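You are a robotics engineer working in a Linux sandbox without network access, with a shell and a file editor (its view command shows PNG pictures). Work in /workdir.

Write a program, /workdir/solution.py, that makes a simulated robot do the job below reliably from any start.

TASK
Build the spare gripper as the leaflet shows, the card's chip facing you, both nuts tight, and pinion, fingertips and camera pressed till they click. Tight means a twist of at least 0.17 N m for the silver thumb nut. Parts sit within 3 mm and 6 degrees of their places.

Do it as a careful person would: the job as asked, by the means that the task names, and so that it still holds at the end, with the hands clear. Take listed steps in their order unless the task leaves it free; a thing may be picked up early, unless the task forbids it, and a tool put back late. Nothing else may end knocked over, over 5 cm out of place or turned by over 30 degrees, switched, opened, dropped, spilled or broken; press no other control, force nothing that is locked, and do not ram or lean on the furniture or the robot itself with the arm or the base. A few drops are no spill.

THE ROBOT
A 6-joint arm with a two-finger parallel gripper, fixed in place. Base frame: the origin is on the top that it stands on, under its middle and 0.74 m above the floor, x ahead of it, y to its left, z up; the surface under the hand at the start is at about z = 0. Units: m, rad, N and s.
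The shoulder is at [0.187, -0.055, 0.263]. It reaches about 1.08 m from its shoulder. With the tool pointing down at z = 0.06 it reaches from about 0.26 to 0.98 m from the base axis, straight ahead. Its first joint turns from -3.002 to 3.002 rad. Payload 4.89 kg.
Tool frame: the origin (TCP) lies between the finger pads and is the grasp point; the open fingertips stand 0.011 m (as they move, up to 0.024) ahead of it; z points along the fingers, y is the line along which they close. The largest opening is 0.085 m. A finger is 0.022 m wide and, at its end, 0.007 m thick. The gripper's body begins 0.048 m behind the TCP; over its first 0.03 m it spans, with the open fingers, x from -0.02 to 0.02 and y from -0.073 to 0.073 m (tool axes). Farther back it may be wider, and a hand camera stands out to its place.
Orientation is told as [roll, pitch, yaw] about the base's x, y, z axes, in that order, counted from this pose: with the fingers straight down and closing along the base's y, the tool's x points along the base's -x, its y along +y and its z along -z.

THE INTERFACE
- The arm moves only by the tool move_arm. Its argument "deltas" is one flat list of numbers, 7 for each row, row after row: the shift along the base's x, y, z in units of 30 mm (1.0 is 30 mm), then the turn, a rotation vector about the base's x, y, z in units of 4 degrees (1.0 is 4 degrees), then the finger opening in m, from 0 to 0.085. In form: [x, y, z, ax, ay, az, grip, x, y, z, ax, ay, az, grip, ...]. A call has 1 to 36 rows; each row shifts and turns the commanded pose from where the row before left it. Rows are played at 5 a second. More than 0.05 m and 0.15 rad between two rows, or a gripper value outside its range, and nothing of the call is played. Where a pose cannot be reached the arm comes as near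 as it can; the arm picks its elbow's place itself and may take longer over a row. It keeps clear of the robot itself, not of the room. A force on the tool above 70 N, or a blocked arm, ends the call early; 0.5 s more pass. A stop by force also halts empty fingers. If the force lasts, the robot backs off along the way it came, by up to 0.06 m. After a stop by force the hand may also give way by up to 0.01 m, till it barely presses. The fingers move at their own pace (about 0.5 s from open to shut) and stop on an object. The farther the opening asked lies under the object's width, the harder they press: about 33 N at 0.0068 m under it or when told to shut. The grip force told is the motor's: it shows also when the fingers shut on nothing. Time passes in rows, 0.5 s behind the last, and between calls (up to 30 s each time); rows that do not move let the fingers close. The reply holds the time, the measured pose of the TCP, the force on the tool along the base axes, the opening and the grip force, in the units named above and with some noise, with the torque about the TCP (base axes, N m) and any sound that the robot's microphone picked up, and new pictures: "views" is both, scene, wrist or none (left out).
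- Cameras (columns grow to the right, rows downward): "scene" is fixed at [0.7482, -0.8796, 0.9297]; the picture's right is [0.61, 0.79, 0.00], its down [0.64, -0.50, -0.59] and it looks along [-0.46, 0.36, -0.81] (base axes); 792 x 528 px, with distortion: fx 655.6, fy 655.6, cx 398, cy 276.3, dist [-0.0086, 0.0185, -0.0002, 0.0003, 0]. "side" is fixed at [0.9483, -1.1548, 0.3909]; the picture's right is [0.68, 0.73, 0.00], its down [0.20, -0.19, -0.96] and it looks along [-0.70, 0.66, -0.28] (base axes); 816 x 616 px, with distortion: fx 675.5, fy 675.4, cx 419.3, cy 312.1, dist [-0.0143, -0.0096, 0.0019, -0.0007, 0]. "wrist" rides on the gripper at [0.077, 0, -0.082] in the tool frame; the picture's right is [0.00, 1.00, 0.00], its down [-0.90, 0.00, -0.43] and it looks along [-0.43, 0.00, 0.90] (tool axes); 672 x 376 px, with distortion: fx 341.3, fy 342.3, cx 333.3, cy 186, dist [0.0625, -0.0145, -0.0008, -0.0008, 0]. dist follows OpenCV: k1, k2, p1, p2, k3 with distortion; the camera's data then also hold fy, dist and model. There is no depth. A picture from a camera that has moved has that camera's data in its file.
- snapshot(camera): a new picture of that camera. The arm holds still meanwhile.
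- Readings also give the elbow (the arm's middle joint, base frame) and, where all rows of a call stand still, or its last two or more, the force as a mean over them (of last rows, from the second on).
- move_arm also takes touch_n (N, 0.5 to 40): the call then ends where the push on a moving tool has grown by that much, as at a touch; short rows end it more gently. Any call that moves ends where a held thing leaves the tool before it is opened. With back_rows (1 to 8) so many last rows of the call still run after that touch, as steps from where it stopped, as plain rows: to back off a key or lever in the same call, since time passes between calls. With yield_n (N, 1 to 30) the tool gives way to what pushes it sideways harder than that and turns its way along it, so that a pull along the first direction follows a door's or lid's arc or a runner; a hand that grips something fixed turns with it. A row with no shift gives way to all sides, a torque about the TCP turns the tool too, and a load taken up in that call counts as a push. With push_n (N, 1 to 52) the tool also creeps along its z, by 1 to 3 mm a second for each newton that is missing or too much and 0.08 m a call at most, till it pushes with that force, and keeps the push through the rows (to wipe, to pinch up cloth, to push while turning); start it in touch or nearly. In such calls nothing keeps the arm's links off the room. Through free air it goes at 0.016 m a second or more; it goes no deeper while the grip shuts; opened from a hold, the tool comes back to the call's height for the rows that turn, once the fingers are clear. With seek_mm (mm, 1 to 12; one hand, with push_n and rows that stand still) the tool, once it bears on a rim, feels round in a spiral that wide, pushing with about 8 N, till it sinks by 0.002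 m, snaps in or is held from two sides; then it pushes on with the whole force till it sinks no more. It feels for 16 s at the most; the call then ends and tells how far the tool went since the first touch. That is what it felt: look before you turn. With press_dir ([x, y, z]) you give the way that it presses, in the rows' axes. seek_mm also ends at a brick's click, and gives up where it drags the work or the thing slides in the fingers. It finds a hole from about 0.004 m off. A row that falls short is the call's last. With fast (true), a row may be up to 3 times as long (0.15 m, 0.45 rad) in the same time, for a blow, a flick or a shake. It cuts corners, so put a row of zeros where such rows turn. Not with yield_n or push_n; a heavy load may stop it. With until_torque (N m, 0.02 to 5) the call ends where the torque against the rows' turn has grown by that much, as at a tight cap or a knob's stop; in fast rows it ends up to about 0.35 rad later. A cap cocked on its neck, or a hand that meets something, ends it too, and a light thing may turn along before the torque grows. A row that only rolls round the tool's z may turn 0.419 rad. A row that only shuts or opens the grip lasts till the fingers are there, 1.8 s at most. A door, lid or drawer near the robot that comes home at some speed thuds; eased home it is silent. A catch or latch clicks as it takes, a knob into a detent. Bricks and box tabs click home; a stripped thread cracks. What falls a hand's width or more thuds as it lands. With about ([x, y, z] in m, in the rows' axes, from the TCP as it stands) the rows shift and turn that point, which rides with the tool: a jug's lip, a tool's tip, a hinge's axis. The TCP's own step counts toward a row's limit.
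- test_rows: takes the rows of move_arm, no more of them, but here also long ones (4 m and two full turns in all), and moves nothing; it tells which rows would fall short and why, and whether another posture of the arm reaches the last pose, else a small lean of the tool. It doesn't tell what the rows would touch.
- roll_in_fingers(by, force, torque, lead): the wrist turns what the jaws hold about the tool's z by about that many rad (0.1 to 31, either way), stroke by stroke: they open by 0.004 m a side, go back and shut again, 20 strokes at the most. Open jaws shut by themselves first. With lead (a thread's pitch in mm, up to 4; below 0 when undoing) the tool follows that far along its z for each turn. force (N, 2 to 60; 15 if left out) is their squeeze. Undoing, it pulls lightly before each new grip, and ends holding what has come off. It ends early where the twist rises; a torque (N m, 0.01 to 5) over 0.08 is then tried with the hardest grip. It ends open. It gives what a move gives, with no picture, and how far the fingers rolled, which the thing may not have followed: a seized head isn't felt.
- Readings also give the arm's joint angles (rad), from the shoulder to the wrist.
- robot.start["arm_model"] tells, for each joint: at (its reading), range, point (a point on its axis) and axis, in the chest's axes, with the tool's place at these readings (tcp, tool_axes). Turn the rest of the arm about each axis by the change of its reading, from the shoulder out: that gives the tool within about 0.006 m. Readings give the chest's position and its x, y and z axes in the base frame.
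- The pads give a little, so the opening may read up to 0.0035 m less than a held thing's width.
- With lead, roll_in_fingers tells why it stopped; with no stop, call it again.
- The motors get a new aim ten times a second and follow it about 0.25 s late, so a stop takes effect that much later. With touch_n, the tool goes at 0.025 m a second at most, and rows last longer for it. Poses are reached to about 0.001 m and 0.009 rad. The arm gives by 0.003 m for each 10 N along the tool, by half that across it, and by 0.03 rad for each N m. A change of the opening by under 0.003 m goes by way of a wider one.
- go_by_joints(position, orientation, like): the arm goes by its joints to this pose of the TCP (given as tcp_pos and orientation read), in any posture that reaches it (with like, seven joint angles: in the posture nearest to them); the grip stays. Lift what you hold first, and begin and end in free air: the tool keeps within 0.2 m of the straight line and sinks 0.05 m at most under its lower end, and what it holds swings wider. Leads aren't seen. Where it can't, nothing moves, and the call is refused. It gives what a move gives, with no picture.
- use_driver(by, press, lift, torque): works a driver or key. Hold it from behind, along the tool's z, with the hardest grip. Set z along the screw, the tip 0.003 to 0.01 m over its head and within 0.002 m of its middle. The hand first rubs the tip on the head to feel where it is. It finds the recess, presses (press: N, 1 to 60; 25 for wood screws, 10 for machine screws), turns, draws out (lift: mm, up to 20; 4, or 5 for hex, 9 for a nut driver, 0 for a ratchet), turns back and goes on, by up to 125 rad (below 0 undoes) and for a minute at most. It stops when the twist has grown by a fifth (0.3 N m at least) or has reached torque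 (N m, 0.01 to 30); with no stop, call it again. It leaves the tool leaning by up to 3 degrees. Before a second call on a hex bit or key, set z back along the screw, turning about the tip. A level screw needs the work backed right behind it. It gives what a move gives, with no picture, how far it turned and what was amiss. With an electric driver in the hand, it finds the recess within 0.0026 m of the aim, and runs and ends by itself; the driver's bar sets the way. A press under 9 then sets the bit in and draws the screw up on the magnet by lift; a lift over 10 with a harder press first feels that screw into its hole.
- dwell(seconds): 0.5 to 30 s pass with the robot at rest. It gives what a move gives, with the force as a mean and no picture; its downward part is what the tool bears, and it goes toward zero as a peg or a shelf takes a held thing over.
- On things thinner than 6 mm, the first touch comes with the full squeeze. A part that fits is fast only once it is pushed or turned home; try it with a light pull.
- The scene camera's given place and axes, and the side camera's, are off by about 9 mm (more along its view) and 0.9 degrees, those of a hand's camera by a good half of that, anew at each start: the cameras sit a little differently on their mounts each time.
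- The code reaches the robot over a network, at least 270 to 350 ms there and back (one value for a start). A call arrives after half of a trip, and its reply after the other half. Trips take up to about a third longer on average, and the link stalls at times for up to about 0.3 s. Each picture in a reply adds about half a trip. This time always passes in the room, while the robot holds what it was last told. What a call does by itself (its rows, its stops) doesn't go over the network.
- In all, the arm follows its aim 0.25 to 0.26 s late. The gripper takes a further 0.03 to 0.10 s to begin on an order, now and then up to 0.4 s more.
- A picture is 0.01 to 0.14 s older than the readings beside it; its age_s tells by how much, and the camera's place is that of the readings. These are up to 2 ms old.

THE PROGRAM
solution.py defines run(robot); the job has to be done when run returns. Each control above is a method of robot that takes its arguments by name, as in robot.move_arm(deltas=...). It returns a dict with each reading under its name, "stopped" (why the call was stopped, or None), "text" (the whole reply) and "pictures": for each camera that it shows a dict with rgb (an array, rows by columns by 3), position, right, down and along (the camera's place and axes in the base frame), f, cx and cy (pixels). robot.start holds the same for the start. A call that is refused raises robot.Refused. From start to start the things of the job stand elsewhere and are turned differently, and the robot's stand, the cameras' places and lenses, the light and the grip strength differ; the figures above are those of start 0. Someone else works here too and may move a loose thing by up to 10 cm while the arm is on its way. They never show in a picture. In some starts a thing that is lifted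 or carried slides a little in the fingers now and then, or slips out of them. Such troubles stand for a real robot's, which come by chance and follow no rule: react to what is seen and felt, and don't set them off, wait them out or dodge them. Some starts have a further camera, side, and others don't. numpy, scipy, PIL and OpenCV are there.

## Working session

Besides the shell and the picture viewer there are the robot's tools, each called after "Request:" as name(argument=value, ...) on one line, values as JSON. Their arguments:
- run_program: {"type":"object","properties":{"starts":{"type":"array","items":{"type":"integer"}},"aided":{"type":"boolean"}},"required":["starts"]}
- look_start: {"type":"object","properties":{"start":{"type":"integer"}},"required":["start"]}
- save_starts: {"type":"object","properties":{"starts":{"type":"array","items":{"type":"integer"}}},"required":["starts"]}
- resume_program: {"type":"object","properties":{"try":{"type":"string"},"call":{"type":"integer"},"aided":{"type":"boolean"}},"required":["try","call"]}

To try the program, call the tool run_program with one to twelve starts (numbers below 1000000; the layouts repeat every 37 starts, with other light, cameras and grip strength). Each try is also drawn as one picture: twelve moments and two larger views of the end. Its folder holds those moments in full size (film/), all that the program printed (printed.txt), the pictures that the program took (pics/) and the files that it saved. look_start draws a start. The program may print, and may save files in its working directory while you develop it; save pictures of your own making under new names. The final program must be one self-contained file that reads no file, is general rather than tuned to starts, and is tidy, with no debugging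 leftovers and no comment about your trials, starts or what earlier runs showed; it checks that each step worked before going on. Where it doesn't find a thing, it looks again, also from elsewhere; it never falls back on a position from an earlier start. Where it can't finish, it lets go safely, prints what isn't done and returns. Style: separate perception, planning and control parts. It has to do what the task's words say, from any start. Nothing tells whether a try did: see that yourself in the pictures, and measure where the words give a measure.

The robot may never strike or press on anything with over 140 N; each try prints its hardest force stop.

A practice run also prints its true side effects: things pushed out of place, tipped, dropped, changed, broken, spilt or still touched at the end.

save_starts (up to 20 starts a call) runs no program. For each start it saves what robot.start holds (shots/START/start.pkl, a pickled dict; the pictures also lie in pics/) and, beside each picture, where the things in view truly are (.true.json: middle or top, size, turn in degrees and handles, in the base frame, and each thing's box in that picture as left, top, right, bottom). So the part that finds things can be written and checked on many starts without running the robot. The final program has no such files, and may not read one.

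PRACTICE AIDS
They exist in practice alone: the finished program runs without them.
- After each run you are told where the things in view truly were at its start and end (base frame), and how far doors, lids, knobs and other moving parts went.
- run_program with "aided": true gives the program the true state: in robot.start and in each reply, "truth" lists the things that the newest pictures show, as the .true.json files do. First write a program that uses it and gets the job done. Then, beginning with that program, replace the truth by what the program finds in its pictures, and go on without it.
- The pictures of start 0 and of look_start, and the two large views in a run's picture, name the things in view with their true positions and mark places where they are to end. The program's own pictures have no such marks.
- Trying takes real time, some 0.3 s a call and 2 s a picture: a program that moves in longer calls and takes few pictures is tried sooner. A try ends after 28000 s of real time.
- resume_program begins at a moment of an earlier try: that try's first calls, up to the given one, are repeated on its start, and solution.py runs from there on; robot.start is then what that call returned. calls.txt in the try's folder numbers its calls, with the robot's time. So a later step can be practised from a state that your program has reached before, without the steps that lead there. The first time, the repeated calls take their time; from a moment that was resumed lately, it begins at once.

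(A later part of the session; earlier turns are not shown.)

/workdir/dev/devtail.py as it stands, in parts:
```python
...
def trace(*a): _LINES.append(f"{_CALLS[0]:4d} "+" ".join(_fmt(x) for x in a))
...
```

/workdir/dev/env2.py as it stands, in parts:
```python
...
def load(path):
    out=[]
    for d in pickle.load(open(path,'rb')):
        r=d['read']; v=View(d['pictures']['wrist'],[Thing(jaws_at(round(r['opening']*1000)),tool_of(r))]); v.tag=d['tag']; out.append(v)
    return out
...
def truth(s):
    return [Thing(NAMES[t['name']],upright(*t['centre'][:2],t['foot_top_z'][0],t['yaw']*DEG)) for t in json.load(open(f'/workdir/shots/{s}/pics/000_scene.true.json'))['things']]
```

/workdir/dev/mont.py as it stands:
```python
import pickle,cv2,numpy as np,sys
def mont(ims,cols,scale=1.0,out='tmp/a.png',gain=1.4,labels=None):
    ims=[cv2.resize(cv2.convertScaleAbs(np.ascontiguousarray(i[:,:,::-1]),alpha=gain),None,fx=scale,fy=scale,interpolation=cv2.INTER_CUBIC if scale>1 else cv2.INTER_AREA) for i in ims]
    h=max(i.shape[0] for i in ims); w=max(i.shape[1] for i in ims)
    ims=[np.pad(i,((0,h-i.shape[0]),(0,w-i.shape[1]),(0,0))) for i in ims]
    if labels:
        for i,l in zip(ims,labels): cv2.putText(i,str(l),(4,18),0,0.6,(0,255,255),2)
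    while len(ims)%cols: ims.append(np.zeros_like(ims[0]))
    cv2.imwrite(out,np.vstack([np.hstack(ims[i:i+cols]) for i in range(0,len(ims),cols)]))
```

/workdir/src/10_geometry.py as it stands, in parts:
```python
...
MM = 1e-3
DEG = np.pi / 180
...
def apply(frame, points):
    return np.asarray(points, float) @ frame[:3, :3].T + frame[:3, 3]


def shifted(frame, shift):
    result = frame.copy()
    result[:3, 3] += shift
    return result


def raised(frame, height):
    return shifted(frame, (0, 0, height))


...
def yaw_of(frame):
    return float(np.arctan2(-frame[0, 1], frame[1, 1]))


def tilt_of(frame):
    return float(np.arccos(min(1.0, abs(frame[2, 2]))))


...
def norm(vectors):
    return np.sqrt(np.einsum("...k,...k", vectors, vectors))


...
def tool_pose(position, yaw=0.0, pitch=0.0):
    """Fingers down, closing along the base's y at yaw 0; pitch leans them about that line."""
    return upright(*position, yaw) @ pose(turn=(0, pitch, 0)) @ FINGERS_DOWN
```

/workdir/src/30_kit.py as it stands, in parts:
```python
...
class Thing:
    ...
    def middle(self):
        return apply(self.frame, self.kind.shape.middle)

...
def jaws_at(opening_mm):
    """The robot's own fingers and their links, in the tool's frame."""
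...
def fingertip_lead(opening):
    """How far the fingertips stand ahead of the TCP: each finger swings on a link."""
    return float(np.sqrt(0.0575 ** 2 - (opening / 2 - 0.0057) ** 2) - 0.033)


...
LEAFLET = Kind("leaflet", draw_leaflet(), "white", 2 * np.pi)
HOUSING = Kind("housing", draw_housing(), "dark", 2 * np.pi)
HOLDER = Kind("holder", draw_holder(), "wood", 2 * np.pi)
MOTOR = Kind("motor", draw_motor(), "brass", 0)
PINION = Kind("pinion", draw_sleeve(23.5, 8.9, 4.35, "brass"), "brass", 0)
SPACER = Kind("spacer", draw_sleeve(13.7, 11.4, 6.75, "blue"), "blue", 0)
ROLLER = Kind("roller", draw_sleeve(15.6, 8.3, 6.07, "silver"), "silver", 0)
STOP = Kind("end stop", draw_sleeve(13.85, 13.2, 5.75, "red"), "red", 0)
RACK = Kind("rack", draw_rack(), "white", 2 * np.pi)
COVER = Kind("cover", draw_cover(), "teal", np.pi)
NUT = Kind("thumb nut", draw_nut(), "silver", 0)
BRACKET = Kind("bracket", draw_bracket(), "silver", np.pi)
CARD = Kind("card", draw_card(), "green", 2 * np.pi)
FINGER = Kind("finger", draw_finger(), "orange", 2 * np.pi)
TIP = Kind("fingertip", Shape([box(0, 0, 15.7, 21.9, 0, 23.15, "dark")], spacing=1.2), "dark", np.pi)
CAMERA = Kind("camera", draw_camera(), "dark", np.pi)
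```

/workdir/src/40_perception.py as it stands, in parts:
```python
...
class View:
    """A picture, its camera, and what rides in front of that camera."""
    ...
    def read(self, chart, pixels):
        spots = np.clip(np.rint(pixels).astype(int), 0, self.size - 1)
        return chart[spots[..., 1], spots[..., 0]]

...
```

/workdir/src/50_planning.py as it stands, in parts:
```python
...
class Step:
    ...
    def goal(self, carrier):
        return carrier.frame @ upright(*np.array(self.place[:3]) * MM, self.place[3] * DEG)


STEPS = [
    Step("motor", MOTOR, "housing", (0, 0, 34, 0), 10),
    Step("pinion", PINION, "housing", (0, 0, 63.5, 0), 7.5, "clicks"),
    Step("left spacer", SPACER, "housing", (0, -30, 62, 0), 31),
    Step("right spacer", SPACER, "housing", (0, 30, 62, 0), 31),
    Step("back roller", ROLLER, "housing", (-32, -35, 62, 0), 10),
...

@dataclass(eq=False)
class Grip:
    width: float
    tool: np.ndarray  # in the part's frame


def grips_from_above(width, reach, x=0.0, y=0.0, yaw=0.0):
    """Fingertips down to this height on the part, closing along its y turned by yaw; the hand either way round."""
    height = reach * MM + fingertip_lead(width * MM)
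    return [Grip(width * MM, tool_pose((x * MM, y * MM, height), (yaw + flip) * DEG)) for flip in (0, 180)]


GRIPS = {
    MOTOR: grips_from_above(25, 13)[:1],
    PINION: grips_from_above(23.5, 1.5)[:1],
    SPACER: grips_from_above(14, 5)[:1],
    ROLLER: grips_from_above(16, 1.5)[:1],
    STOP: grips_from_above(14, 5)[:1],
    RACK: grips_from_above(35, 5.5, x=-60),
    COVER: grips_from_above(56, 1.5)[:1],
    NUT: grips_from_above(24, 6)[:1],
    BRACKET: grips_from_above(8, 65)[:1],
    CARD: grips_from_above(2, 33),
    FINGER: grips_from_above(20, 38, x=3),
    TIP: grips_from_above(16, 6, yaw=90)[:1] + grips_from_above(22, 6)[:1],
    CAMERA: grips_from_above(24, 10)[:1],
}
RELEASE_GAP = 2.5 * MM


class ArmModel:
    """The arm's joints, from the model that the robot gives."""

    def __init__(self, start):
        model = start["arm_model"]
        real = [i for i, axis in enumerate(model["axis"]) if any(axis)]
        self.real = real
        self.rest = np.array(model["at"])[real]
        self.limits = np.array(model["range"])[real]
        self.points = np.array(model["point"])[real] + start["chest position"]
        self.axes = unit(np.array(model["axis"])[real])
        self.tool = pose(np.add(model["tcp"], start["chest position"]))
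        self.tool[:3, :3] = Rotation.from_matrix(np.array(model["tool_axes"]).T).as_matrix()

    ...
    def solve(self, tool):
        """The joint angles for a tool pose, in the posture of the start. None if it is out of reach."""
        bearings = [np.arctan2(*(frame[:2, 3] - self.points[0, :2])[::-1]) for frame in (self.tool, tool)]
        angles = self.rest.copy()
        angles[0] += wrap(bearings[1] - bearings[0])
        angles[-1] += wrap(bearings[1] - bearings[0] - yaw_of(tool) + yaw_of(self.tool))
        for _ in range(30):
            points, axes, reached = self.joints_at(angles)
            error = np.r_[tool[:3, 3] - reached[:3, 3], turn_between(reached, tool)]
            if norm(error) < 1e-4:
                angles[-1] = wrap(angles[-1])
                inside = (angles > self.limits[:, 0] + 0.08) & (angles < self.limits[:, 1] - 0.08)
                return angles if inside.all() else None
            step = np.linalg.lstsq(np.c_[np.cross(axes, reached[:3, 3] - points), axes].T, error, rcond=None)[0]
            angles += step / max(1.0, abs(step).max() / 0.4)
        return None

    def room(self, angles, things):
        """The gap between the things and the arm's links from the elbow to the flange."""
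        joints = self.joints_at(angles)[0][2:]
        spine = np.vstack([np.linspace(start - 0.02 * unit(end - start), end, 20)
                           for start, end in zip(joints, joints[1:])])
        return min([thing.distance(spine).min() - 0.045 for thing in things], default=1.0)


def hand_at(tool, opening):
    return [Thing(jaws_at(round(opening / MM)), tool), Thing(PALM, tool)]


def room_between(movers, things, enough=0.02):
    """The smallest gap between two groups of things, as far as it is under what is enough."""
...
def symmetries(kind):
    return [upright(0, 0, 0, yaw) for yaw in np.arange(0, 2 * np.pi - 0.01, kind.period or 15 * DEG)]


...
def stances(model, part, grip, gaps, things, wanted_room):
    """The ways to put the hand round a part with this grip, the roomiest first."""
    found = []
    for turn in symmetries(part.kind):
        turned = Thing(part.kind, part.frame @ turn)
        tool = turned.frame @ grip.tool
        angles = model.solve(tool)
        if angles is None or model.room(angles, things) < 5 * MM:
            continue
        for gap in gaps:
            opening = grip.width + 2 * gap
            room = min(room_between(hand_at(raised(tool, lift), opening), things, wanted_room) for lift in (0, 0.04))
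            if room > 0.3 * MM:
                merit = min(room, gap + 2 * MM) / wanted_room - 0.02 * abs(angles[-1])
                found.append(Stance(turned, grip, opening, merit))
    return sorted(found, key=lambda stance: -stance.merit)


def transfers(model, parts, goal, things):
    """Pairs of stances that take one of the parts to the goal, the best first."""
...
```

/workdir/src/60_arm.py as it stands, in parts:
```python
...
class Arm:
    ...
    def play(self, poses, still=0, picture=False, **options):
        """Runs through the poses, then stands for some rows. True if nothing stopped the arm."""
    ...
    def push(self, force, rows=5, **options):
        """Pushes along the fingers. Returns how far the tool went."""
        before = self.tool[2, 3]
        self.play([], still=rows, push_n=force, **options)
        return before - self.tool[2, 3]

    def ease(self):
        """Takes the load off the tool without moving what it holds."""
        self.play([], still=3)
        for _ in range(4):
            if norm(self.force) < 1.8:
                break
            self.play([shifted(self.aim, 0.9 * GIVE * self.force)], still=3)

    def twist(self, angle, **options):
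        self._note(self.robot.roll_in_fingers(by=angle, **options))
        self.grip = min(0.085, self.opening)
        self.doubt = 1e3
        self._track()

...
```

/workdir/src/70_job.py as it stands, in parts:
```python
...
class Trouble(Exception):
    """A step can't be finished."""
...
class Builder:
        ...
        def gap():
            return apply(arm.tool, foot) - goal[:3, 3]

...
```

```bash
cd /workdir && cat src/70_job.py dev/devtail.py dev/build.py dev/env2.py; ls runs runs/013_start0 runs/013_start0/pics | head -100
```

```text
# ======================================================================================
# Control: the job
# ======================================================================================

class Trouble(Exception):
    """A step can't be finished."""


LOOSE = {COVER: 1, HOLDER: 1, FINGER: 2, MOTOR: 1, PINION: 1, SPACER: 2, STOP: 2, CAMERA: 1, TIP: 2, RACK: 2,
         NUT: 2, ROLLER: 2}
LEAN = 25.5 * DEG  # with the tool leaning so, the wrist camera looks straight down
CAMERA_PLAY = (0.006,) * 3 + (0.01,) * 3


class Builder:
    def __init__(self, robot):
        self.arm = Arm(robot)
        self.scene = View(robot.start["pictures"]["scene"])
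        self.mount = inverse(self.arm.tool) @ View(robot.start["pictures"]["wrist"]).told
        self.correction = np.eye(4)
        self.mounted = {}
        self.loose = []
        self.scenery = []

    @property
    def things(self):
        return list(self.mounted.values()) + self.loose + self.scenery

    @property
    def ceiling(self):
        """The height above which nothing stands on the bench, the leaflet aside."""
        return max(apply(thing.frame, thing.kind.shape.corners)[:, 2].max()
                   for thing in list(self.mounted.values()) + self.loose)

    def look(self):
        picture = self.arm.picture()
        return View(picture, hand_at(self.arm.tool, self.arm.opening)[:1], self.correction)

    def look_at(self, target, distance, choices, height):
        """A view of a point, with the first of these yaws and leans that the arm can take. None if there is none."""
        for yaw, lean in choices:
            tool = viewpoint(self.mount, np.array(target), distance, yaw, lean)
            if self.arm.model.solve(tool) is not None and self.arm.can_reach(tool):
                self.arm.travel(tool, height, still=1, picture=True)
                return self.look()
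        return None

    def look_down_on(self, x, y, distance=0.34, height=0.24):
        choices = [(yaw * DEG, lean) for lean in (LEAN, LEAN / 2, 0) for yaw in (0, -180, -90)]
        return self.look_at((x, y, 0), distance, choices, height)

    # ---- finding the work

    def find_housing(self):
        """Finds the housing and, from views all round it, how the wrist camera really sits."""
        self.arm.grip = 0.085
        middle = self.scene.points_at(self.scene.centre, 0.0)[0]
        for shift in ((0, 0), (0, 0.25), (0, -0.25), (0.2, 0), (-0.15, 0)):
            view = self.look_down_on(*middle[:2] + shift, distance=0.46, height=0.34)
            found = detect(HOUSING, 1, [view], [], least=0.3) if view else []
            if found:
                break
        else:
            raise Trouble("the housing is not to be seen")
        views = [view]
        housing = fit(found[0], views, camera_freedom=CAMERA_PLAY, reaches=(6, 4, 3, 2))
        for yaw in (0, -60, -120, -180, -240):
            view = self.look_at(apply(housing.frame, (0, 0, 0.055)), 0.215, [(yaw * DEG, 0)], 0.0)
            if view:
                view.camera = view.told @ inverse(views[0].told) @ views[0].camera
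                views.append(view)
                housing = fit(housing, views, camera_freedom=CAMERA_PLAY, reaches=(25, 6, 3, 2))
        either = [fit(Thing(HOUSING, housing.frame @ upright(0, 0, 0, yaw)), views, reaches=(2,)) for yaw in (0, np.pi)]
        housing = max(either, key=lambda thing: support(thing, views))
        housing = fit(housing, views, camera_freedom=CAMERA_PLAY, reaches=(3, 2, 1.5, 1.5))
        trace("housing", housing.frame[:3, 3] / MM, yaw_of(housing.frame) / MM, [support(housing, [v]) for v in views])  # DEV
        for view in views: keep("housing", view, [housing])  # DEV
        if support(housing, views) < 0.5:
            raise Trouble("the views of the housing don't agree")
        self.correction = inverse(views[0].told) @ views[0].camera
        self.mounted["housing"] = housing

    def survey(self):
        """Finds the leaflet and the loose parts."""
        housing = self.mounted["housing"]
        x, y = housing.frame[:2, 3]
        views = [self.look_down_on(x - 0.17, y - 0.03, distance=0.5, height=0.34)]
        for ahead, aside in ((-0.08, -0.28), (0.13, -0.33), (0.13, -0.11), (0.13, 0.11), (0.13, 0.33), (-0.04, 0.2)):
            views.append(self.look_down_on(x + ahead, y + aside))
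        views = [view for view in views if view]
        leaflet = find_leaflet(views, housing)
        self.scenery = [leaflet] if leaflet else []
        for kind, count in LOOSE.items():
            self.loose += detect(kind, count, views, self.things)
            if kind is HOLDER and self.loose[-1].kind is HOLDER:
                self.loose += detect_in_holder(self.loose[-1], views, self.things)
        trace("survey", [(t.kind.name[:4], round(support(t, views, self.things) or 0, 2)) for t in self.loose + self.scenery])  # DEV
        for view in views: keep("survey", view, self.things)  # DEV

    # ---- one step

    def carrying_height(self, hang):
        return self.ceiling + hang + 0.025

    def fetch(self, step):
        """Picks up a part for the step. Returns it as it lies in the tool's frame, and the stance to put it with."""
        arm = self.arm
        goal = Thing(step.kind, step.goal(self.mounted[step.onto]))
        parts = [thing for thing in self.loose if thing.kind is step.kind]
        for part, pick, put in transfers(arm.model, parts, goal, self.things):
            height = self.carrying_height(0.025)
            above = raised(pick.tool, max(0.05, height - pick.tool[2, 3]))
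            if arm.can_reach(above, pick.tool):
                break
        else:
            raise Trouble("no grip")
        trace(step.name, "pick yaw", yaw_of(pick.tool) / DEG, "merit", pick.merit, "put yaw", yaw_of(put.tool) / DEG, put.merit)  # DEV
        arm.grip = pick.opening
        arm.travel(above, height, still=1, picture=True)
        view = self.look()
        others = [thing for thing in self.things if thing is not part]
        seen = fit(pick.part, [view], others)
        trace("  seen", (seen.middle - part.middle) / MM, support(seen, [view], others))  # DEV
        keep("seen", view, [seen])  # DEV
        tool = seen.frame @ pick.grip.tool
        arm.move(raised(tool, seen.kind.shape.high[2] - pick.grip.tool[2, 3] + 0.028), touch_n=8)
        arm.move(tool, touch_n=6)
        arm.settle(tool, within=0.7 * MM)
        view = self.look()
        near = fit(seen, [view], others)
        trace("  near", (near.middle - seen.middle) / MM, support(near, [view], others), "tool", (arm.tool - tool)[:3, 3] / MM)  # DEV
        keep("near", view, [near])  # DEV
        arm.set_grip(0.0)
        held = gripped(Thing(seen.kind, inverse(arm.tool) @ seen.frame), pick.grip)
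        trace("  closed", arm.opening / MM, arm.force)  # DEV
        self.loose.remove(part)
        return held, put

    def check_hold(self, held, view):
        placed = Thing(held.kind, self.arm.tool @ held.frame)
        pivot = self.arm.tool @ pose((0, 0, 0.018))
        seen = fit(placed, [view], freedom=(3 * MM, 0.3 * MM, 3 * MM, 0.003, 0.05, 0.005), pivot=pivot)
        change = inverse(pivot) @ seen.frame @ inverse(placed.frame) @ pivot
        trace("  hold", change[:3, 3] / MM, Rotation.from_matrix(change[:3, :3]).as_rotvec() / MM, support(placed, [view]), support(seen, [view]), self.arm.opening / MM)  # DEV
        keep("hold", view, [placed])  # DEV
        return Thing(held.kind, inverse(self.arm.tool) @ seen.frame)

    def put(self, step, held, stance):
        arm = self.arm
        hang = apply(held.frame, held.kind.shape.corners)[:, 2].max()
        height = self.carrying_height(hang)
        arm.move(raised(arm.aim, height - arm.aim[2, 3]), still=1, picture=True)  # DEV
        self.check_hold(held, self.look())  # DEV
        goal = stance.part.frame
        arm.travel(raised(stance.tool, height - stance.tool[2, 3]), height, still=1, picture=True)
        self.check_hold(held, self.look())
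        seat = stance.tool.copy()
        seat[:3, 3] += goal[:3, 3] - (seat @ held.frame)[:3, 3]
        foot = held.frame[:3, 3]
        mouth = raised(seat, step.depth * MM)
        arm.move(raised(mouth, 2.5 * MM), touch_n=5)
        arm.settle(raised(mouth, 2.5 * MM), foot)

        def gap():
            return apply(arm.tool, foot) - goal[:3, 3]

        trace("  lined up", gap() / MM)  # DEV
        arm.sounds.clear()
        arm.play([raised(arm.aim, -drop) for drop in np.arange(2, step.depth + 5, 2) * MM], touch_n=4)
        trace("  touch", gap() / MM, arm.force, arm.sounds)  # DEV
        if step.fixing == "screws":
            raise Trouble("stop here")
        arm.push(8)
        trace("  push", gap() / MM, arm.force, arm.sounds)  # DEV
        if gap()[2] > 1.5 * MM:
            arm.push(10, seek_mm=3)
            trace("  seek", gap() / MM, arm.force, arm.sounds, arm.reply["stopped"])  # DEV
        arm.ease()
        trace("  eased", gap() / MM, arm.force)  # DEV
        arm.set_grip(stance.opening)
        arm.move(raised(arm.aim, 0.06), still=1, picture=True)
        view = self.look()
        seen = fit(stance.part, [view], self.things, freedom=(MM, MM, MM, 0.01, 0.01, 0.03))
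        trace("  placed", (seen.frame - goal)[:3, 3] / MM, turn_between(goal, seen.frame) / MM, support(seen, [view], self.things), arm.sounds)  # DEV
        keep("placed", view, [seen], self.things)  # DEV
        self.mounted[step.name] = seen if step.kind in (RACK, FINGER, BRACKET) else stance.part

    def build(self):
        if not self.mounted:  # DEV
            self.find_housing()
            self.survey()
        for step in STEPS:
            if step.name in self.mounted: continue  # DEV
            checkpoint(self, step.name)  # DEV
            self.put(step, *self.fetch(step))


def gripped(part, grip):
    """Where a part lies in the tool's frame once the pads have centred it and turned it flat between them."""
    frame = inverse(grip.tool)
    centre = grip.tool[:3, 3]
    frame[[0, 2], 3] += apply(part.frame, centre)[[0, 2]]
    return Thing(part.kind, frame)


def run(robot):
    builder = Builder(robot)
    try:
        builder.build()
    except Trouble as trouble:
        print("Not done:", trouble)


# ---- development harness
import pickle as _pickle, time as _time, base64 as _b64, traceback as _tb
_KEPT=[]; _LINES=[]; _CALLS=[0]; _T0=_time.time(); _SHOW=[]
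KINDS={k.name:k for k in (HOUSING,HOLDER,MOTOR,PINION,SPACER,ROLLER,STOP,RACK,COVER,NUT,BRACKET,CARD,FINGER,TIP,CAMERA,LEAFLET)}
def _fmt(x):
    if isinstance(x,(float,np.floating)): return f"{x:.2f}"
    if isinstance(x,(list,tuple,np.ndarray)): return "["+" ".join(_fmt(v) if not isinstance(v,(float,np.floating)) or abs(v)<1 else f"{v:.1f}" for v in x)+"]"
    return str(x)
def trace(*a): _LINES.append(f"{_CALLS[0]:4d} "+" ".join(_fmt(x) for x in a))
_PLAIN=('time','tcp_pos','orientation','force','moment','opening','finger_force','joint angles','elbow','chest position','chest axes','mean force','joints allow','stopped in row')
_REPLIES=[]
def trace_reply(r):
    _REPLIES.append((_CALLS[0],{k:v for k,v in r.items() if k not in('pictures',)}))
    ex=[l[:230] for l in r['text'].split('\n') if not l.startswith(_PLAIN) or (l.startswith('stopped in row') and 'as much as was asked' not in l)]
    if ex: trace("     >",*ex)
def _pack(t): return (t.kind.name,t.frame,getattr(t.kind,'opening',None))
def keep(tag,view,things,others=()):
    _KEPT.append(dict(tag=tag,call=getattr(view,'call',_CALLS[0]),picture=view.picture,camera=view.camera,rider=getattr(view,'hand',None),things=[_pack(t) for t in things],others=[_pack(t) for t in others]))
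_view_init=View.__init__
def _init(self,picture,riders=(),*a,**k):
    _view_init(self,picture,riders,*a,**k); self.call=_CALLS[0]
    self.picture=dict(picture,rgb=cv2.imencode('.png',picture['rgb'])[1].tobytes())
    self.hand=(riders[0].frame,_REPLIES[-1][1]['opening']) if len(riders) else None
View.__init__=_init
_STATES={}
def _state(v):
    if isinstance(v,Thing): return ('thing',v.kind.name,v.frame.tolist())
    if isinstance(v,np.ndarray): return ('array',v.tolist())
    if isinstance(v,dict): return ('dict',{k:_state(x) for k,x in v.items()})
    if isinstance(v,list): return ('list',[_state(x) for x in v])
    return ('plain',v)
def _unstate(s):
    if s[0]=='thing': return Thing(KINDS[s[1]],np.array(s[2]))
    if s[0]=='array': return np.array(s[1])
    if s[0]=='dict': return {k:_unstate(x) for k,x in s[1].items()}
    if s[0]=='list': return [_unstate(x) for x in s[1]]
    return s[1]
def checkpoint(b,name):
    _STATES[name]=dict(call=_CALLS[0],builder={k:_state(v) for k,v in vars(b).items() if k not in('arm','scene')},arm={k:_state(getattr(b.arm,k)) for k in('aim','doubt','grip')},start=_START[0])
class _Counting:
    def __init__(s,robot): s._r=robot; s.start=robot.start; s.Refused=robot.Refused
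    def __getattr__(s,n):
        f=getattr(s._r,n)
        def g(**k):
            _CALLS[0]+=1; return f(**k)
        return g
_START=[None]; _run=run; _RESUME=None; _EXPERIMENT=None
def run(robot):
    robot=_Counting(robot)
    try:
        if _RESUME:
            _CALLS[0]=_RESUME['call']; _START[0]=_RESUME['start']
            init=Builder.__init__
            def resumed(b,robot):
                robot.start=dict(robot.start,**_RESUME['start']); b.arm=Arm(robot)
                for k,v in _RESUME['builder'].items(): setattr(b,k,_unstate(v))
                for k,v in _RESUME['arm'].items(): setattr(b.arm,k,_unstate(v))
            Builder.__init__=resumed
        else: _START[0]={k:robot.start[k] for k in('arm_model','chest position')}
        if _EXPERIMENT: _EXPERIMENT(Builder(robot))
        else: _run(robot)
    except Exception:
        trace(_tb.format_exc()); print(_tb.format_exc()[-600:])
    finally:
        trace('real time',_time.time()-_T0,'cpu',_time.process_time())
        open('trace.txt','w').write("\n".join(_LINES)+"\n")
        _pickle.dump(dict(kept=_KEPT,states=_STATES,replies=_REPLIES),open('dev.pkl','wb'))
"""build.py final | dev [run_dir step_name] [-x experiment.py]"""
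import sys,glob,pickle,re
a=sys.argv[1:]
src=''.join(open(f).read() for f in sorted(glob.glob('/workdir/src/*.py')))
if a[0]=='final':
    src=''.join(l for l in src.splitlines(True) if not l.rstrip().endswith('# DEV'))
else:
    src+=open('/workdir/dev/devtail.py').read()
    if '-x' in a:
        i=a.index('-x'); src+=open(a[i+1]).read()+'\n_EXPERIMENT=experiment\n'; a=a[:i]
    if len(a)>1:
        st=pickle.load(open(a[1]+'/dev.pkl','rb'))['states'][a[2]]; src+=f'\n_RESUME={st!r}\n'; print('resume at call',st['call'])
compile(src,'solution.py','exec'); open('/workdir/solution.py','w').write(src)
import sys,pickle,json,glob,time; sys.path.insert(0,'/workdir/dev')
for f in sorted(glob.glob('/workdir/src/*.py')): exec(compile(open(f).read(),f,'exec'))
from mont import mont
np.set_printoptions(precision=4,suppress=True,linewidth=170)
def tool_of(read):
    T=np.eye(4); T[:3,:3]=Rotation.from_euler('xyz',read['orientation']).as_matrix()@FINGERS_DOWN[:3,:3]; T[:3,3]=read['tcp_pos']; return T
def load(path):
    out=[]
    for d in pickle.load(open(path,'rb')):
        r=d['read']; v=View(d['pictures']['wrist'],[Thing(jaws_at(round(r['opening']*1000)),tool_of(r))]); v.tag=d['tag']; out.append(v)
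    return out
def draw(view,things,scale=2,crop=None,gain=1.2,gamma=1.0,others=None,names=False):
    im=(255*(np.clip(view.image,0,255)/255.)**gamma).astype(np.uint8)
    im=cv2.resize(cv2.convertScaleAbs(im,alpha=gain),None,fx=scale,fy=scale,interpolation=cv2.INTER_CUBIC)
    al=[np.zeros((0,2))]
    for t in things:
        _,uv,n=visible_edges(view,t,things if others is None else others); al.append(uv)
        for p in uv: cv2.circle(im,tuple(((p+0.5)*scale*4-2).astype(int)),3,(255,0,255),-1,cv2.LINE_AA,2)
        if names and len(uv): cv2.putText(im,t.kind.name[:6],tuple((uv.max(0)*scale).astype(int)),0,0.5,(255,255,0),1)
    if crop:
        al=np.vstack(al)
        if len(al)==0: return im[:10,:10]
        lo=np.maximum((al.min(0)-crop)*scale,0).astype(int); hi=((al.max(0)+crop)*scale).astype(int); im=im[lo[1]:hi[1],lo[0]:hi[0]]
    return im
NAMES={'gear motor':MOTOR,'teal cover plate':COVER,'blue spacer':SPACER,'steel roller':ROLLER,'red end stop':STOP,'toothed rack':RACK,'orange finger':FINGER,'green circuit card':CARD,'camera bracket':BRACKET,'brass pinion':PINION,'rubber fingertip':TIP}
def truth(s):
    return [Thing(NAMES[t['name']],upright(*t['centre'][:2],t['foot_top_z'][0],t['yaw']*DEG)) for t in json.load(open(f'/workdir/shots/{s}/pics/000_scene.true.json'))['things']]
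runs:
003_start4
004_start0
005_start0
006_start0
007_start0
008_start0
009_start1
009_start12
009_start13
009_start2
009_start3
009_start4
009_start5
009_start8
010_start1
011_start1
012_start1
013_start0

runs/013_start0:
calls.txt
dev.pkl
film
film.png
pics
printed.txt
solution.py
trace.txt

runs/013_start0/pics:
000_scene.json
000_scene.png
000_side.json
000_side.png
000_wrist.json
000_wrist.png
002_wrist.json
002_wrist.png
005_wrist.json
005_wrist.png
008_wrist.json
008_wrist.png
011_wrist.json
011_wrist.png
014_wrist.json
014_wrist.png
017_wrist.json
017_wrist.png
022_wrist.json
022_wrist.png
025_wrist.json
025_wrist.png
030_wrist.json
030_wrist.png
033_wrist.json
033_wrist.png
036_wrist.json
036_wrist.png
039_wrist.json
039_wrist.png
042_wrist.json
042_wrist.png
046_wrist.json
046_wrist.png
052_wrist.json
052_wrist.png
055_wrist.json
055_wrist.png
056_wrist.json
056_wrist.png
067_wrist.json
067_wrist.png
070_wrist.json
070_wrist.png
076_wrist.json
076_wrist.png
078_wrist.json
078_wrist.png
080_wrist.json
080_wrist.png
094_wrist.json
094_wrist.png
096_wrist.json
096_wrist.png
101_wrist.json
101_wrist.png
103_wrist.json
103_wrist.png
104_wrist.json
104_wrist.png
119_wrist.json
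119_wrist.png
```

View /workdir/start0/pics/000_scene.png

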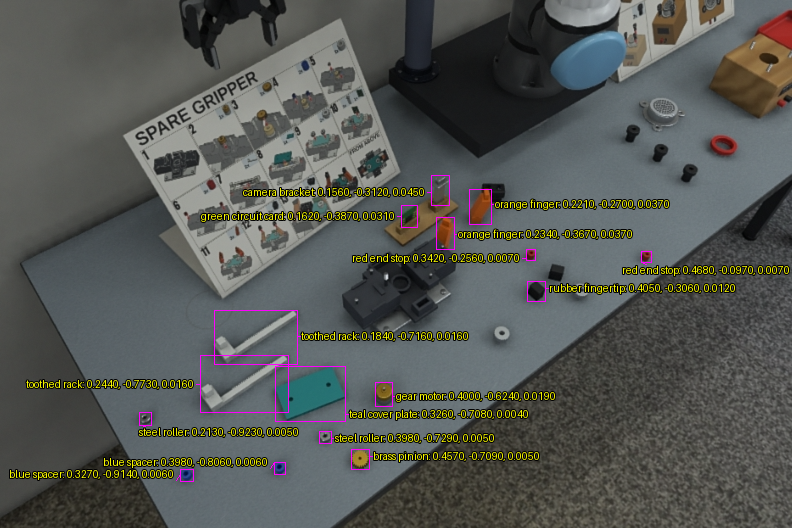

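```bash
cd /workdir && head -30 runs/013_start0/calls.txt | cut -c1-150; tail -5 runs/013_start0/calls.txt | cut -c1-150; ls runs/013_start0/pics | tail -12
cat >> dev/env2.py <<'EOF'
KINDS={k.name:k for k in (HOUSING,HOLDER,MOTOR,PINION,SPACER,ROLLER,STOP,RACK,COVER,NUT,BRACKET,CARD,FINGER,TIP,CAMERA,LEAFLET)}
def unstate(s):
    if s[0]=='thing': return Thing(KINDS[s[1]],np.array(s[2]))
    if s[0]=='array': return np.array(s[1])
    if s[0]=='dict': return {k:unstate(x) for k,x in s[1].items()}
    if s[0]=='list': return [unstate(x) for x in s[1]]
    return s[1]
def devpkl(run): return pickle.load(open(f'/workdir/runs/{run}/dev.pkl','rb'))
def kept_view(k):
    p=dict(k['picture'],rgb=cv2.imdecode(np.frombuffer(k['picture']['rgb'],np.uint8),1))
    r=[Thing(jaws_at(round(k['rider'][1]*1000)),k['rider'][0])] if k['rider'] else []
    v=View(p,r); v.camera=k['camera']; v.tag=k['tag']; v.call=k['call']
    v.things=[Thing(KINDS[t[0]],t[1]) for t in k['things']]; v.others=[Thing(KINDS[t[0]],t[1]) for t in k['others']]
    return v
def kept(run,tag=None,lo=0,hi=10**9): return [kept_view(k) for k in devpkl(run)['kept'] if tag in (None,k['tag']) and lo<=k['call']<=hi]
def state(run,name):
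    s=devpkl(run)['states'][name]; return {k:unstate(v) for k,v in s['builder'].items()},ArmModel(s['start'])
EOF
cat > tmp/g1.py <<'EOF'
exec(open('dev/env2.py').read())
b,model=state('013_start0','right spacer')
things=list(b['mounted'].values())+b['loose']+b['scenery']
step=STEPS[3]; goal=Thing(step.kind,step.goal(b['mounted']['housing']))
parts=[t for t in b['loose'] if t.kind is SPACER]
print([p.middle for p in parts])
g=GRIPS[SPACER][0]
print('puts',[(round(yaw_of(s.tool)/DEG),round(s.merit,2)) for s in stances(model,goal,g,[RELEASE_GAP],[t for t in things if t not in parts],4*MM)])
print('picks',[(round(yaw_of(s.tool)/DEG),round(s.merit,2)) for s in stances(model,parts[0],g,[6*MM],[t for t in things if t not in parts],8*MM)])
EOF
export OMP_NUM_THREADS=1 OPENBLAS_NUM_THREADS=1; timeout 200 python3 tmp/g1.py
```

```text
1 0.3 s test_rows
2 6.5 s move_arm
3 11.5 s test_rows
4 16.4 s move_arm
5 17.8 s test_rows
6 23.2 s move_arm
7 24.8 s test_rows
8 30.2 s move_arm
9 31.6 s test_rows
10 37.2 s move_arm
11 38.8 s test_rows
12 44.2 s move_arm
13 47.5 s test_rows
14 55.6 s move_arm
15 62.2 s move_arm
16 62.7 s test_rows
17 69.1 s move_arm
18 69.6 s test_rows
19 70.0 s test_rows
20 70.4 s test_rows
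21 76.9 s move_arm
22 77.4 s test_rows
23 84.4 s move_arm
24 85.0 s test_rows
25 91.4 s move_arm
26 91.9 s test_rows
27 98.4 s move_arm
28 98.8 s test_rows
29 105.3 s move_arm
30 135.8 s test_rows
88 288.9 s move_arm
89 290.6 s move_arm
90 292.3 s move_arm
91 293.9 s move_arm
92 297.5 s move_arm
094_wrist.json
094_wrist.png
096_wrist.json
096_wrist.png
101_wrist.json
101_wrist.png
103_wrist.json
103_wrist.png
104_wrist.json
104_wrist.png
119_wrist.json
119_wrist.png
[array([ 0.3269, -0.9144,  0.0057])]
puts [(-75, np.float64(0.45)), (-90, np.float64(0.45)), (-60, np.float64(0.45)), (-105, np.float64(0.44)), (-120, np.float64(0.44)), (60, np.float64(0.4)), (75, np.float64(0.4)), (120, np.float64(0.4))]
picks []
```

```bash
cd /workdir && cat > tmp/g2.py <<'EOF'
exec(open('dev/env2.py').read())
b,model=state('013_start0','right spacer')
print(model.points,model.axes,model.rest,model.limits,sep='\n')
for z in (0.0,0.03,0.06,0.1,0.15):
    for r in np.arange(0.9,1.05,0.002):
        p=np.array([0.327,-0.914]); p=p/norm(p)*r
        a=model.solve(tool_pose((*p,z),-75*DEG))
        if a is None: print(z,r,last); break
        last=a
far=[]
for s in range(37):
    for t in truth(s):
        far.append((round(float(norm(t.middle[:2])),3),s,t.kind.name,t.middle[:2].round(3)))
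far.sort(key=lambda e:-e[0]); print(*far[:25],sep='\n'); print(*far[-12:],sep='\n')
EOF
export OMP_NUM_THREADS=1 OPENBLAS_NUM_THREADS=1; timeout 200 python3 tmp/g2.py
```

```text
[[ 0.0601  0.      0.2629]
 [ 0.1867 -0.0549  0.2629]
 [ 0.0417 -0.0599  0.6833]
 [-0.1089 -0.4072  0.5814]
 [ 0.0076 -0.4577  0.5814]
 [-0.0322 -0.5495  0.4814]]
[[ 0.      0.      1.    ]
 [ 0.9174 -0.3979  0.    ]
 [ 0.9174 -0.3979  0.    ]
 [-0.9174  0.3979  0.    ]
 [ 0.3979  0.9174 -0.0001]
 [ 0.     -0.0001 -1.    ]]
[-1.9801  0.1471  1.6869  1.834   1.5708 -1.9797]
[[-2.9671  2.9671]
 [-1.6581  1.9548]
 [ 0.0349  2.8623]
 [-1.1519  4.7648]
 [-2.9671  2.9671]
 [-3.0543  3.0543]]
0.0 0.9440000000000001 [-1.4342  1.5134  0.1731  1.6864  1.5708 -0.125 ]
0.03 0.9440000000000001 [-1.4342  1.4738  0.1789  1.6526  1.5708 -0.125 ]
0.06 0.9440000000000001 [-1.4342  1.4496  0.1525  1.602   1.5708 -0.125 ]
0.1 0.9420000000000001 [-1.4346  1.4157  0.1207  1.5364  1.5708 -0.1255]
0.15 0.934 [-1.4364  1.3281  0.1738  1.5018  1.5708 -0.1273]
(0.999, 18, 'roller', array([ 0.46 , -0.887]))
(0.997, 29, 'spacer', array([ 0.429, -0.9  ]))
(0.993, 25, 'spacer', array([ 0.447, -0.887]))
(0.992, 14, 'roller', array([ 0.412, -0.902]))
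(0.99, 32, 'roller', array([ 0.426, -0.894]))
(0.987, 22, 'spacer', array([ 0.429, -0.889]))
(0.987, 33, 'spacer', array([ 0.424, -0.891]))
(0.984, 27, 'roller', array([ 0.346, -0.921]))
(0.979, 28, 'spacer', array([ 0.376, -0.904]))
(0.975, 34, 'roller', array([ 0.414, -0.883]))
(0.972, 1, 'roller', array([ 0.289, -0.928]))
(0.972, 8, 'spacer', array([ 0.385, -0.893]))
(0.971, 0, 'spacer', array([ 0.327, -0.914]))
(0.971, 17, 'roller', array([ 0.305, -0.922]))
(0.961, 26, 'spacer', array([ 0.328, -0.903]))
(0.96, 7, 'roller', array([ 0.259, -0.924]))
(0.96, 11, 'roller', array([ 0.329, -0.902]))
(0.959, 3, 'roller', array([ 0.226, -0.932]))
(0.958, 35, 'roller', array([ 0.307, -0.907]))
(0.956, 34, 'spacer', array([ 0.37 , -0.881]))
(0.953, 7, 'spacer', array([ 0.326, -0.895]))
(0.951, 16, 'spacer', array([ 0.353, -0.883]))
(0.948, 9, 'spacer', array([ 0.375, -0.871]))
(0.948, 14, 'spacer', array([ 0.445, -0.837]))
(0.947, 0, 'roller', array([ 0.213, -0.923]))
(0.288, 35, 'bracket', array([ 0.202, -0.205]))
(0.284, 11, 'bracket', array([ 0.156, -0.237]))
(0.281, 24, 'bracket', array([ 0.135, -0.247]))
(0.273, 19, 'bracket', array([ 0.205, -0.18 ]))
(0.269, 22, 'bracket', array([ 0.17 , -0.209]))
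(0.268, 7, 'bracket', array([ 0.181, -0.198]))
(0.267, 5, 'bracket', array([ 0.168, -0.207]))
(0.264, 14, 'bracket', array([ 0.188, -0.186]))
(0.263, 18, 'bracket', array([ 0.165, -0.205]))
(0.261, 15, 'bracket', array([ 0.171, -0.197]))
(0.255, 16, 'bracket', array([ 0.183, -0.178]))
(0.253, 17, 'bracket', array([ 0.166, -0.191]))
```

```bash
cd /workdir && python3 - <<'EOF'
import re
p='src/50_planning.py'; s=open(p).read()
old=s[s.index('@dataclass(eq=False)\nclass Grip'):s.index('RELEASE_GAP')]
new='''@dataclass(eq=False)
class Grip:
    width: float
    tool: np.ndarray  # in the part's frame


def grips(width, reach, x=0.0, y=0.0, yaws=(0,), leans=(0,)):
    """Grips from above, closing along the part's y turned by yaw, with the fingertips down to the height reach."""
    found = []
    for yaw, lean in itertools.product(yaws, leans):
        tool = tool_pose((0, 0, 0), yaw * DEG, lean * DEG)
        touch, corner = apply(tool, [(-np.sign(lean) * side * MM, 0, fingertip_lead(width * MM)) for side in (4, 11)])
        found.append(Grip(width * MM, shifted(tool, (x * MM - touch[0], y * MM - touch[1], reach * MM - corner[2]))))
    return found


LEANS = (0, -10, -19)
GRIPS = {
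    MOTOR: grips(25, 13, leans=LEANS),
    PINION: grips(23.5, 1.5, leans=LEANS),
    SPACER: grips(14, 4.5, leans=LEANS),
    ROLLER: grips(16, 1.5, leans=LEANS),
    STOP: grips(14, 5, leans=LEANS),
    RACK: grips(35, 5.5, x=-60, yaws=(0, 180)),
    COVER: grips(56, 1.5),
    NUT: grips(24, 11.5),
    BRACKET: grips(8, 65),
    CARD: grips(2, 33, yaws=(0, 180)),
    FINGER: grips(20, 38, x=3, yaws=(0, 180)),
    TIP: grips(16, 6, yaws=(90,)) + grips(22, 6),
    CAMERA: grips(24, 10),
}
'''
s=s.replace(old,new)
s=s.replace('''                inside = (angles > self.limits[:, 0] + 0.08) & (angles < self.limits[:, 1] - 0.08)
''','''                inside = (angles > self.limits[:, 0] + JOINT_MARGINS) & (angles < self.limits[:, 1] - JOINT_MARGINS)
''')
s=s.replace('RELEASE_GAP = 2.5 * MM\n','RELEASE_GAP = 2.5 * MM\nJOINT_MARGINS = np.array([0.08, 0.08, 0.2, 0.08, 0.08, 0.08])\n')
s=s.replace('''        if angles is None or model.room(angles, things) < 5 * MM:
''','''        if angles is None or model.solve(raised(tool, 0.12)) is None or model.room(angles, things) < 5 * MM:
''')
s=s.replace("- 0.02 * abs(angles[-1])","- 0.02 * abs(angles[-1]) - tilt_of(tool)")
open(p,'w').write(s)
p='src/60_arm.py'; s=open(p).read()
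s=s.replace('''        self.play([], still=rows, push_n=force, **options)''','''        self.play([], still=rows, push_n=force, press_dir=[0.0, 0.0, -1.0], **options)''')
open(p,'w').write(s)
p='src/70_job.py'; s=open(p).read()
s=s.replace('''        if step.fixing == "screws":
            raise Trouble("stop here")
        arm.push(8)
        trace("  push", gap() / MM, arm.force, arm.sounds)  # DEV
        if gap()[2] > 1.5 * MM:
''','''        arm.push(8)
        trace("  push", gap() / MM, arm.force, arm.sounds)  # DEV
        if step.fixing == "screws":
            arm.ease()
            for _ in range(4):
                arm.twist(25, force=15, torque=0.25, lead=1.0)
                trace("  twist", gap() / MM, arm.force, arm.sounds, arm.reply["stopped"], arm.reply["text"])  # DEV
                if arm.reply["stopped"]: break
        elif gap()[2] > 1.5 * MM:
''')
open(p,'w').write(s)
EOF
cat > tmp/g3.py <<'EOF'
exec(open('dev/env2.py').read())
b,model=state('013_start0','right spacer')
mounted=b['mounted']; loose=b['loose']
for step in STEPS[3:]:
    t0=time.time()
    things=list(mounted.values())+loose+b['scenery']
    goal=Thing(step.kind,step.goal(mounted[step.onto]))
    parts=[t for t in loose if t.kind is step.kind]
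    tr=transfers(model,parts,goal,things)
    if tr:
        part,pick,put=tr[0]; print(step.name,len(tr),round(yaw_of(pick.tool)/DEG),round(tilt_of(pick.tool)/DEG),round(pick.merit,2),round(yaw_of(put.tool)/DEG),round(put.merit,2),round(time.time()-t0,1))
    else: print(step.name,'NONE'); part=parts[0]
    loose.remove(part); mounted[step.name]=goal
EOF
export OMP_NUM_THREADS=1 OPENBLAS_NUM_THREADS=1; timeout 500 python3 tmp/g3.py
```

```text
right spacer 22 -75 10 0.82 -90 0.63 2.2
back roller 170 -75 0 1.0 -45 0.52 3.8
front roller 32 -90 10 0.83 -45 0.35 2.1
left end stop 260 -30 0 1.0 -90 1.0 4.0
right end stop 122 -75 0 1.0 -75 1.0 2.7
front rack 4 -88 0 1.0 -90 0.67 0.2
back rack NONE
cover 4 -104 0 0.99 -90 1.0 0.2
left nut 92 -60 0 1.0 -75 1.0 1.4
right nut 46 -45 0 1.0 -75 1.0 0.8
bracket 4 -86 0 1.0 -90 0.99 0.2
card 2 -85 0 1.0 -90 1.0 0.2
left finger 2 -71 0 1.0 -90 1.0 0.2
right finger NONE
left fingertip 14 -55 0 1.0 -90 1.0 0.2
right fingertip 8 -91 0 0.99 -90 1.0 0.1
camera NONE
```

```bash
cd /workdir && cat > tmp/g4.py <<'EOF'
exec(open('dev/env2.py').read())
b,model=state('013_start0','right spacer')
mounted=b['mounted']; loose=b['loose']
def why(part,grip,things,gap):
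    for turn in symmetries(part.kind):
        tool=part.frame@turn@grip.tool
        a=model.solve(tool)
        rooms=[(t.kind.name,round(room_between(hand_at(tool,grip.width+2*gap),[t],0.005)*1000,1)) for t in things]
        print('   yaw',round(yaw_of(tool)/DEG),None if a is None else (np.round(a[[0,-1]]/DEG),round(model.room(a,things),3)),[r for r in rooms if r[1]<5])
for step in STEPS[3:]:
    things=list(mounted.values())+loose+b['scenery']
    goal=Thing(step.kind,step.goal(mounted[step.onto]))
    parts=[t for t in loose if t.kind is step.kind]
    if step.name in('back rack','right finger','camera'):
        for g in GRIPS[step.kind]:
            print(step.name,'put'); why(goal,g,[t for t in things if t not in parts],RELEASE_GAP)
            print(' pick',parts[0].middle); why(parts[0],g,[t for t in things if t is not parts[0]],3.5*MM)
    loose.remove(parts[0]); mounted[step.name]=goal
EOF
export OMP_NUM_THREADS=1 OPENBLAS_NUM_THREADS=1; timeout 500 python3 tmp/g4.py
```

```text
back rack put
   yaw -90 (array([-81.,   9.]), np.float32(0.095)) [('housing', 2.7), ('rack', 2.0)]
 pick [ 0.2444 -0.7729  0.0153]
   yaw 92 None []
back rack put
   yaw 90 None [('housing', 2.7), ('rack', 2.0)]
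 pick [ 0.2444 -0.7729  0.0153]
   yaw -88 (array([-86.,   2.]), np.float32(0.099)) []
right finger put
   yaw -90 (array([-80.,  10.]), np.float32(0.087)) []
 pick [ 0.2335 -0.367   0.0363]
   yaw 109 (array([-84., 167.]), np.float32(0.061)) []
right finger put
   yaw 90 (array([ -80., -170.]), np.float32(0.087)) []
 pick [ 0.2335 -0.367   0.0363]
   yaw -71 (array([-84., -13.]), np.float32(0.061)) []
camera put
   yaw 90 (array([ -75., -165.]), np.float32(0.069)) []
   yaw -90 (array([-75.,  15.]), np.float32(0.069)) []
 pick [ 0.1964 -0.2126  0.014 ]
   yaw 53 None []
   yaw -127 None []
```

```bash
cd /workdir && python3 - <<'EOF'
p='src/50_planning.py'; s=open(p).read()
s=s.replace('''    RACK: grips(35, 5.5, x=-60, yaws=(0, 180)),
''','''    RACK: grips(35, 5.5, x=-60, yaws=(0, 180)) + grips(12, 16.5, x=-56.9, y=5.5, yaws=(90, -90)),
''')
s=s.replace('''    FINGER: grips(20, 38, x=3, yaws=(0, 180)),
''','''    FINGER: grips(20, 38, x=3, yaws=(0, 180)) + grips(8, 61, x=6.95, yaws=(90, -90)),
''')
s=s.replace('''JOINT_MARGINS = np.array([0.08, 0.08, 0.2, 0.08, 0.08, 0.08])\n''','')
s=s.replace('''(angles > self.limits[:, 0] + JOINT_MARGINS) & (angles < self.limits[:, 1] - JOINT_MARGINS)''','''(angles > self.limits[:, 0]) & (angles < self.limits[:, 1])''')
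s=s.replace('''        self.limits = np.array(model["range"])[real]
''','''        self.limits = np.array(model["range"])[real] + (0.06, -0.06)
        self.limits[2, 0] += 0.15  # the elbow stays bent
''')
s=s.replace("- 0.02 * abs(angles[-1]) - tilt_of(tool)","- 0.02 * abs(angles[-1]) ** 2 - 2 * tilt_of(tool)")
open(p,'w').write(s)
EOF
export OMP_NUM_THREADS=1 OPENBLAS_NUM_THREADS=1; timeout 500 python3 tmp/g3.py; python3 dev/build.py dev runs/013_start0 "right spacer"
```

```text
right spacer 22 -75 10 0.65 -90 0.45 2.1
back roller 170 -75 0 1.0 -45 0.53 3.7
front roller 32 -90 10 0.65 -45 0.18 2.4
left end stop 272 -30 0 1.0 -90 1.0 4.0
right end stop 134 -75 0 1.0 -75 1.0 2.6
front rack 12 2 0 0.95 0 0.8 0.4
back rack 6 -178 0 0.95 0 0.8 0.1
cover 4 -104 0 1.0 -90 1.0 0.2
left nut 92 -60 0 1.0 -75 1.0 1.4
right nut 46 -45 0 1.0 -75 1.0 0.8
bracket 4 -86 0 1.0 -90 1.0 0.2
card 2 -85 0 1.0 -90 1.0 0.2
left finger 12 -71 0 1.0 -90 1.0 0.3
right finger 8 -36 0 0.99 -180 0.94 0.1
left fingertip 14 -55 0 1.0 -90 1.0 0.2
right fingertip 8 -91 0 0.99 -90 1.0 0.1
camera NONE
resume at call 92
```

Request:
resume_program(try="013_start0", call=92)

```text
start 0: the program ran to its end; ended at 1434 s after 313 calls; force stops 0; side effects: none; picture: runs/014_start0/film.png
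truly, at the start (base frame, m): gear motor middle [0.4, -0.624, 0.019], turned 101.0 degrees; teal cover plate middle [0.326, -0.708, 0.004], turned 76.0 degrees; blue spacer middle [0.398, -0.806, 0.006], turned 69.0 degrees; steel roller middle [0.398, -0.729, 0.005], turned 72.0 degrees; red end stop middle [0.342, -0.256, 0.007], turned 122.0 degrees; toothed rack middle [0.244, -0.773, 0.016], turned 92.0 degrees; orange finger middle [0.234, -0.367, 0.037], turned 110.0 degrees; blue spacer middle [0.327, -0.914, 0.006], turned 125.0 degrees; steel roller middle [0.213, -0.923, 0.005], turned 83.0 degrees; red end stop middle [0.468, -0.097, 0.007], turned 65.0 degrees; toothed rack middle [0.184, -0.716, 0.016], turned 92.0 degrees; orange finger middle [0.221, -0.27, 0.037], turned 55.0 degrees; green circuit card middle [0.162, -0.387, 0.031], turned 94.0 degrees; camera bracket middle [0.156, -0.312, 0.045], turned 94.0 degrees; brass pinion middle [0.457, -0.709, 0.005], turned 104.0 degrees; rubber fingertip middle [0.405, -0.306, 0.012], turned 91.0 degrees
truly, at the end (base frame, m): gear motor middle [0.27, -0.49, 0.053], turned 100.0 degrees; teal cover plate middle [0.269, -0.49, 0.078], turned 90.0 degrees; blue spacer middle [0.27, -0.52, 0.068], turned 69.0 degrees; steel roller middle [0.238, -0.525, 0.067], turned 102.0 degrees; red end stop middle [0.27, -0.403, 0.069], turned 122.0 degrees; toothed rack middle [0.276, -0.499, 0.078], turned 90.0 degrees; orange finger middle [0.27, -0.551, 0.114], turned 90.0 degrees; blue spacer middle [0.271, -0.46, 0.068], turned 110.0 degrees; steel roller middle [0.302, -0.455, 0.067], turned 128.0 degrees; red end stop middle [0.27, -0.577, 0.069], turned 6.0 degrees; toothed rack middle [0.264,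 -0.478, 0.078], turned -90.0 degrees; orange finger middle [0.27, -0.426, 0.114], turned -90.0 degrees; green circuit card middle [0.217, -0.49, 0.057], turned 90.0 degrees; camera bracket middle [0.326, -0.49, 0.07], turned 90.0 degrees; brass pinion middle [0.27, -0.49, 0.068], turned 104.0 degrees; rubber fingertip middle [0.27, -0.433, 0.149], turned 89.0 degrees
Not done: no grip
```

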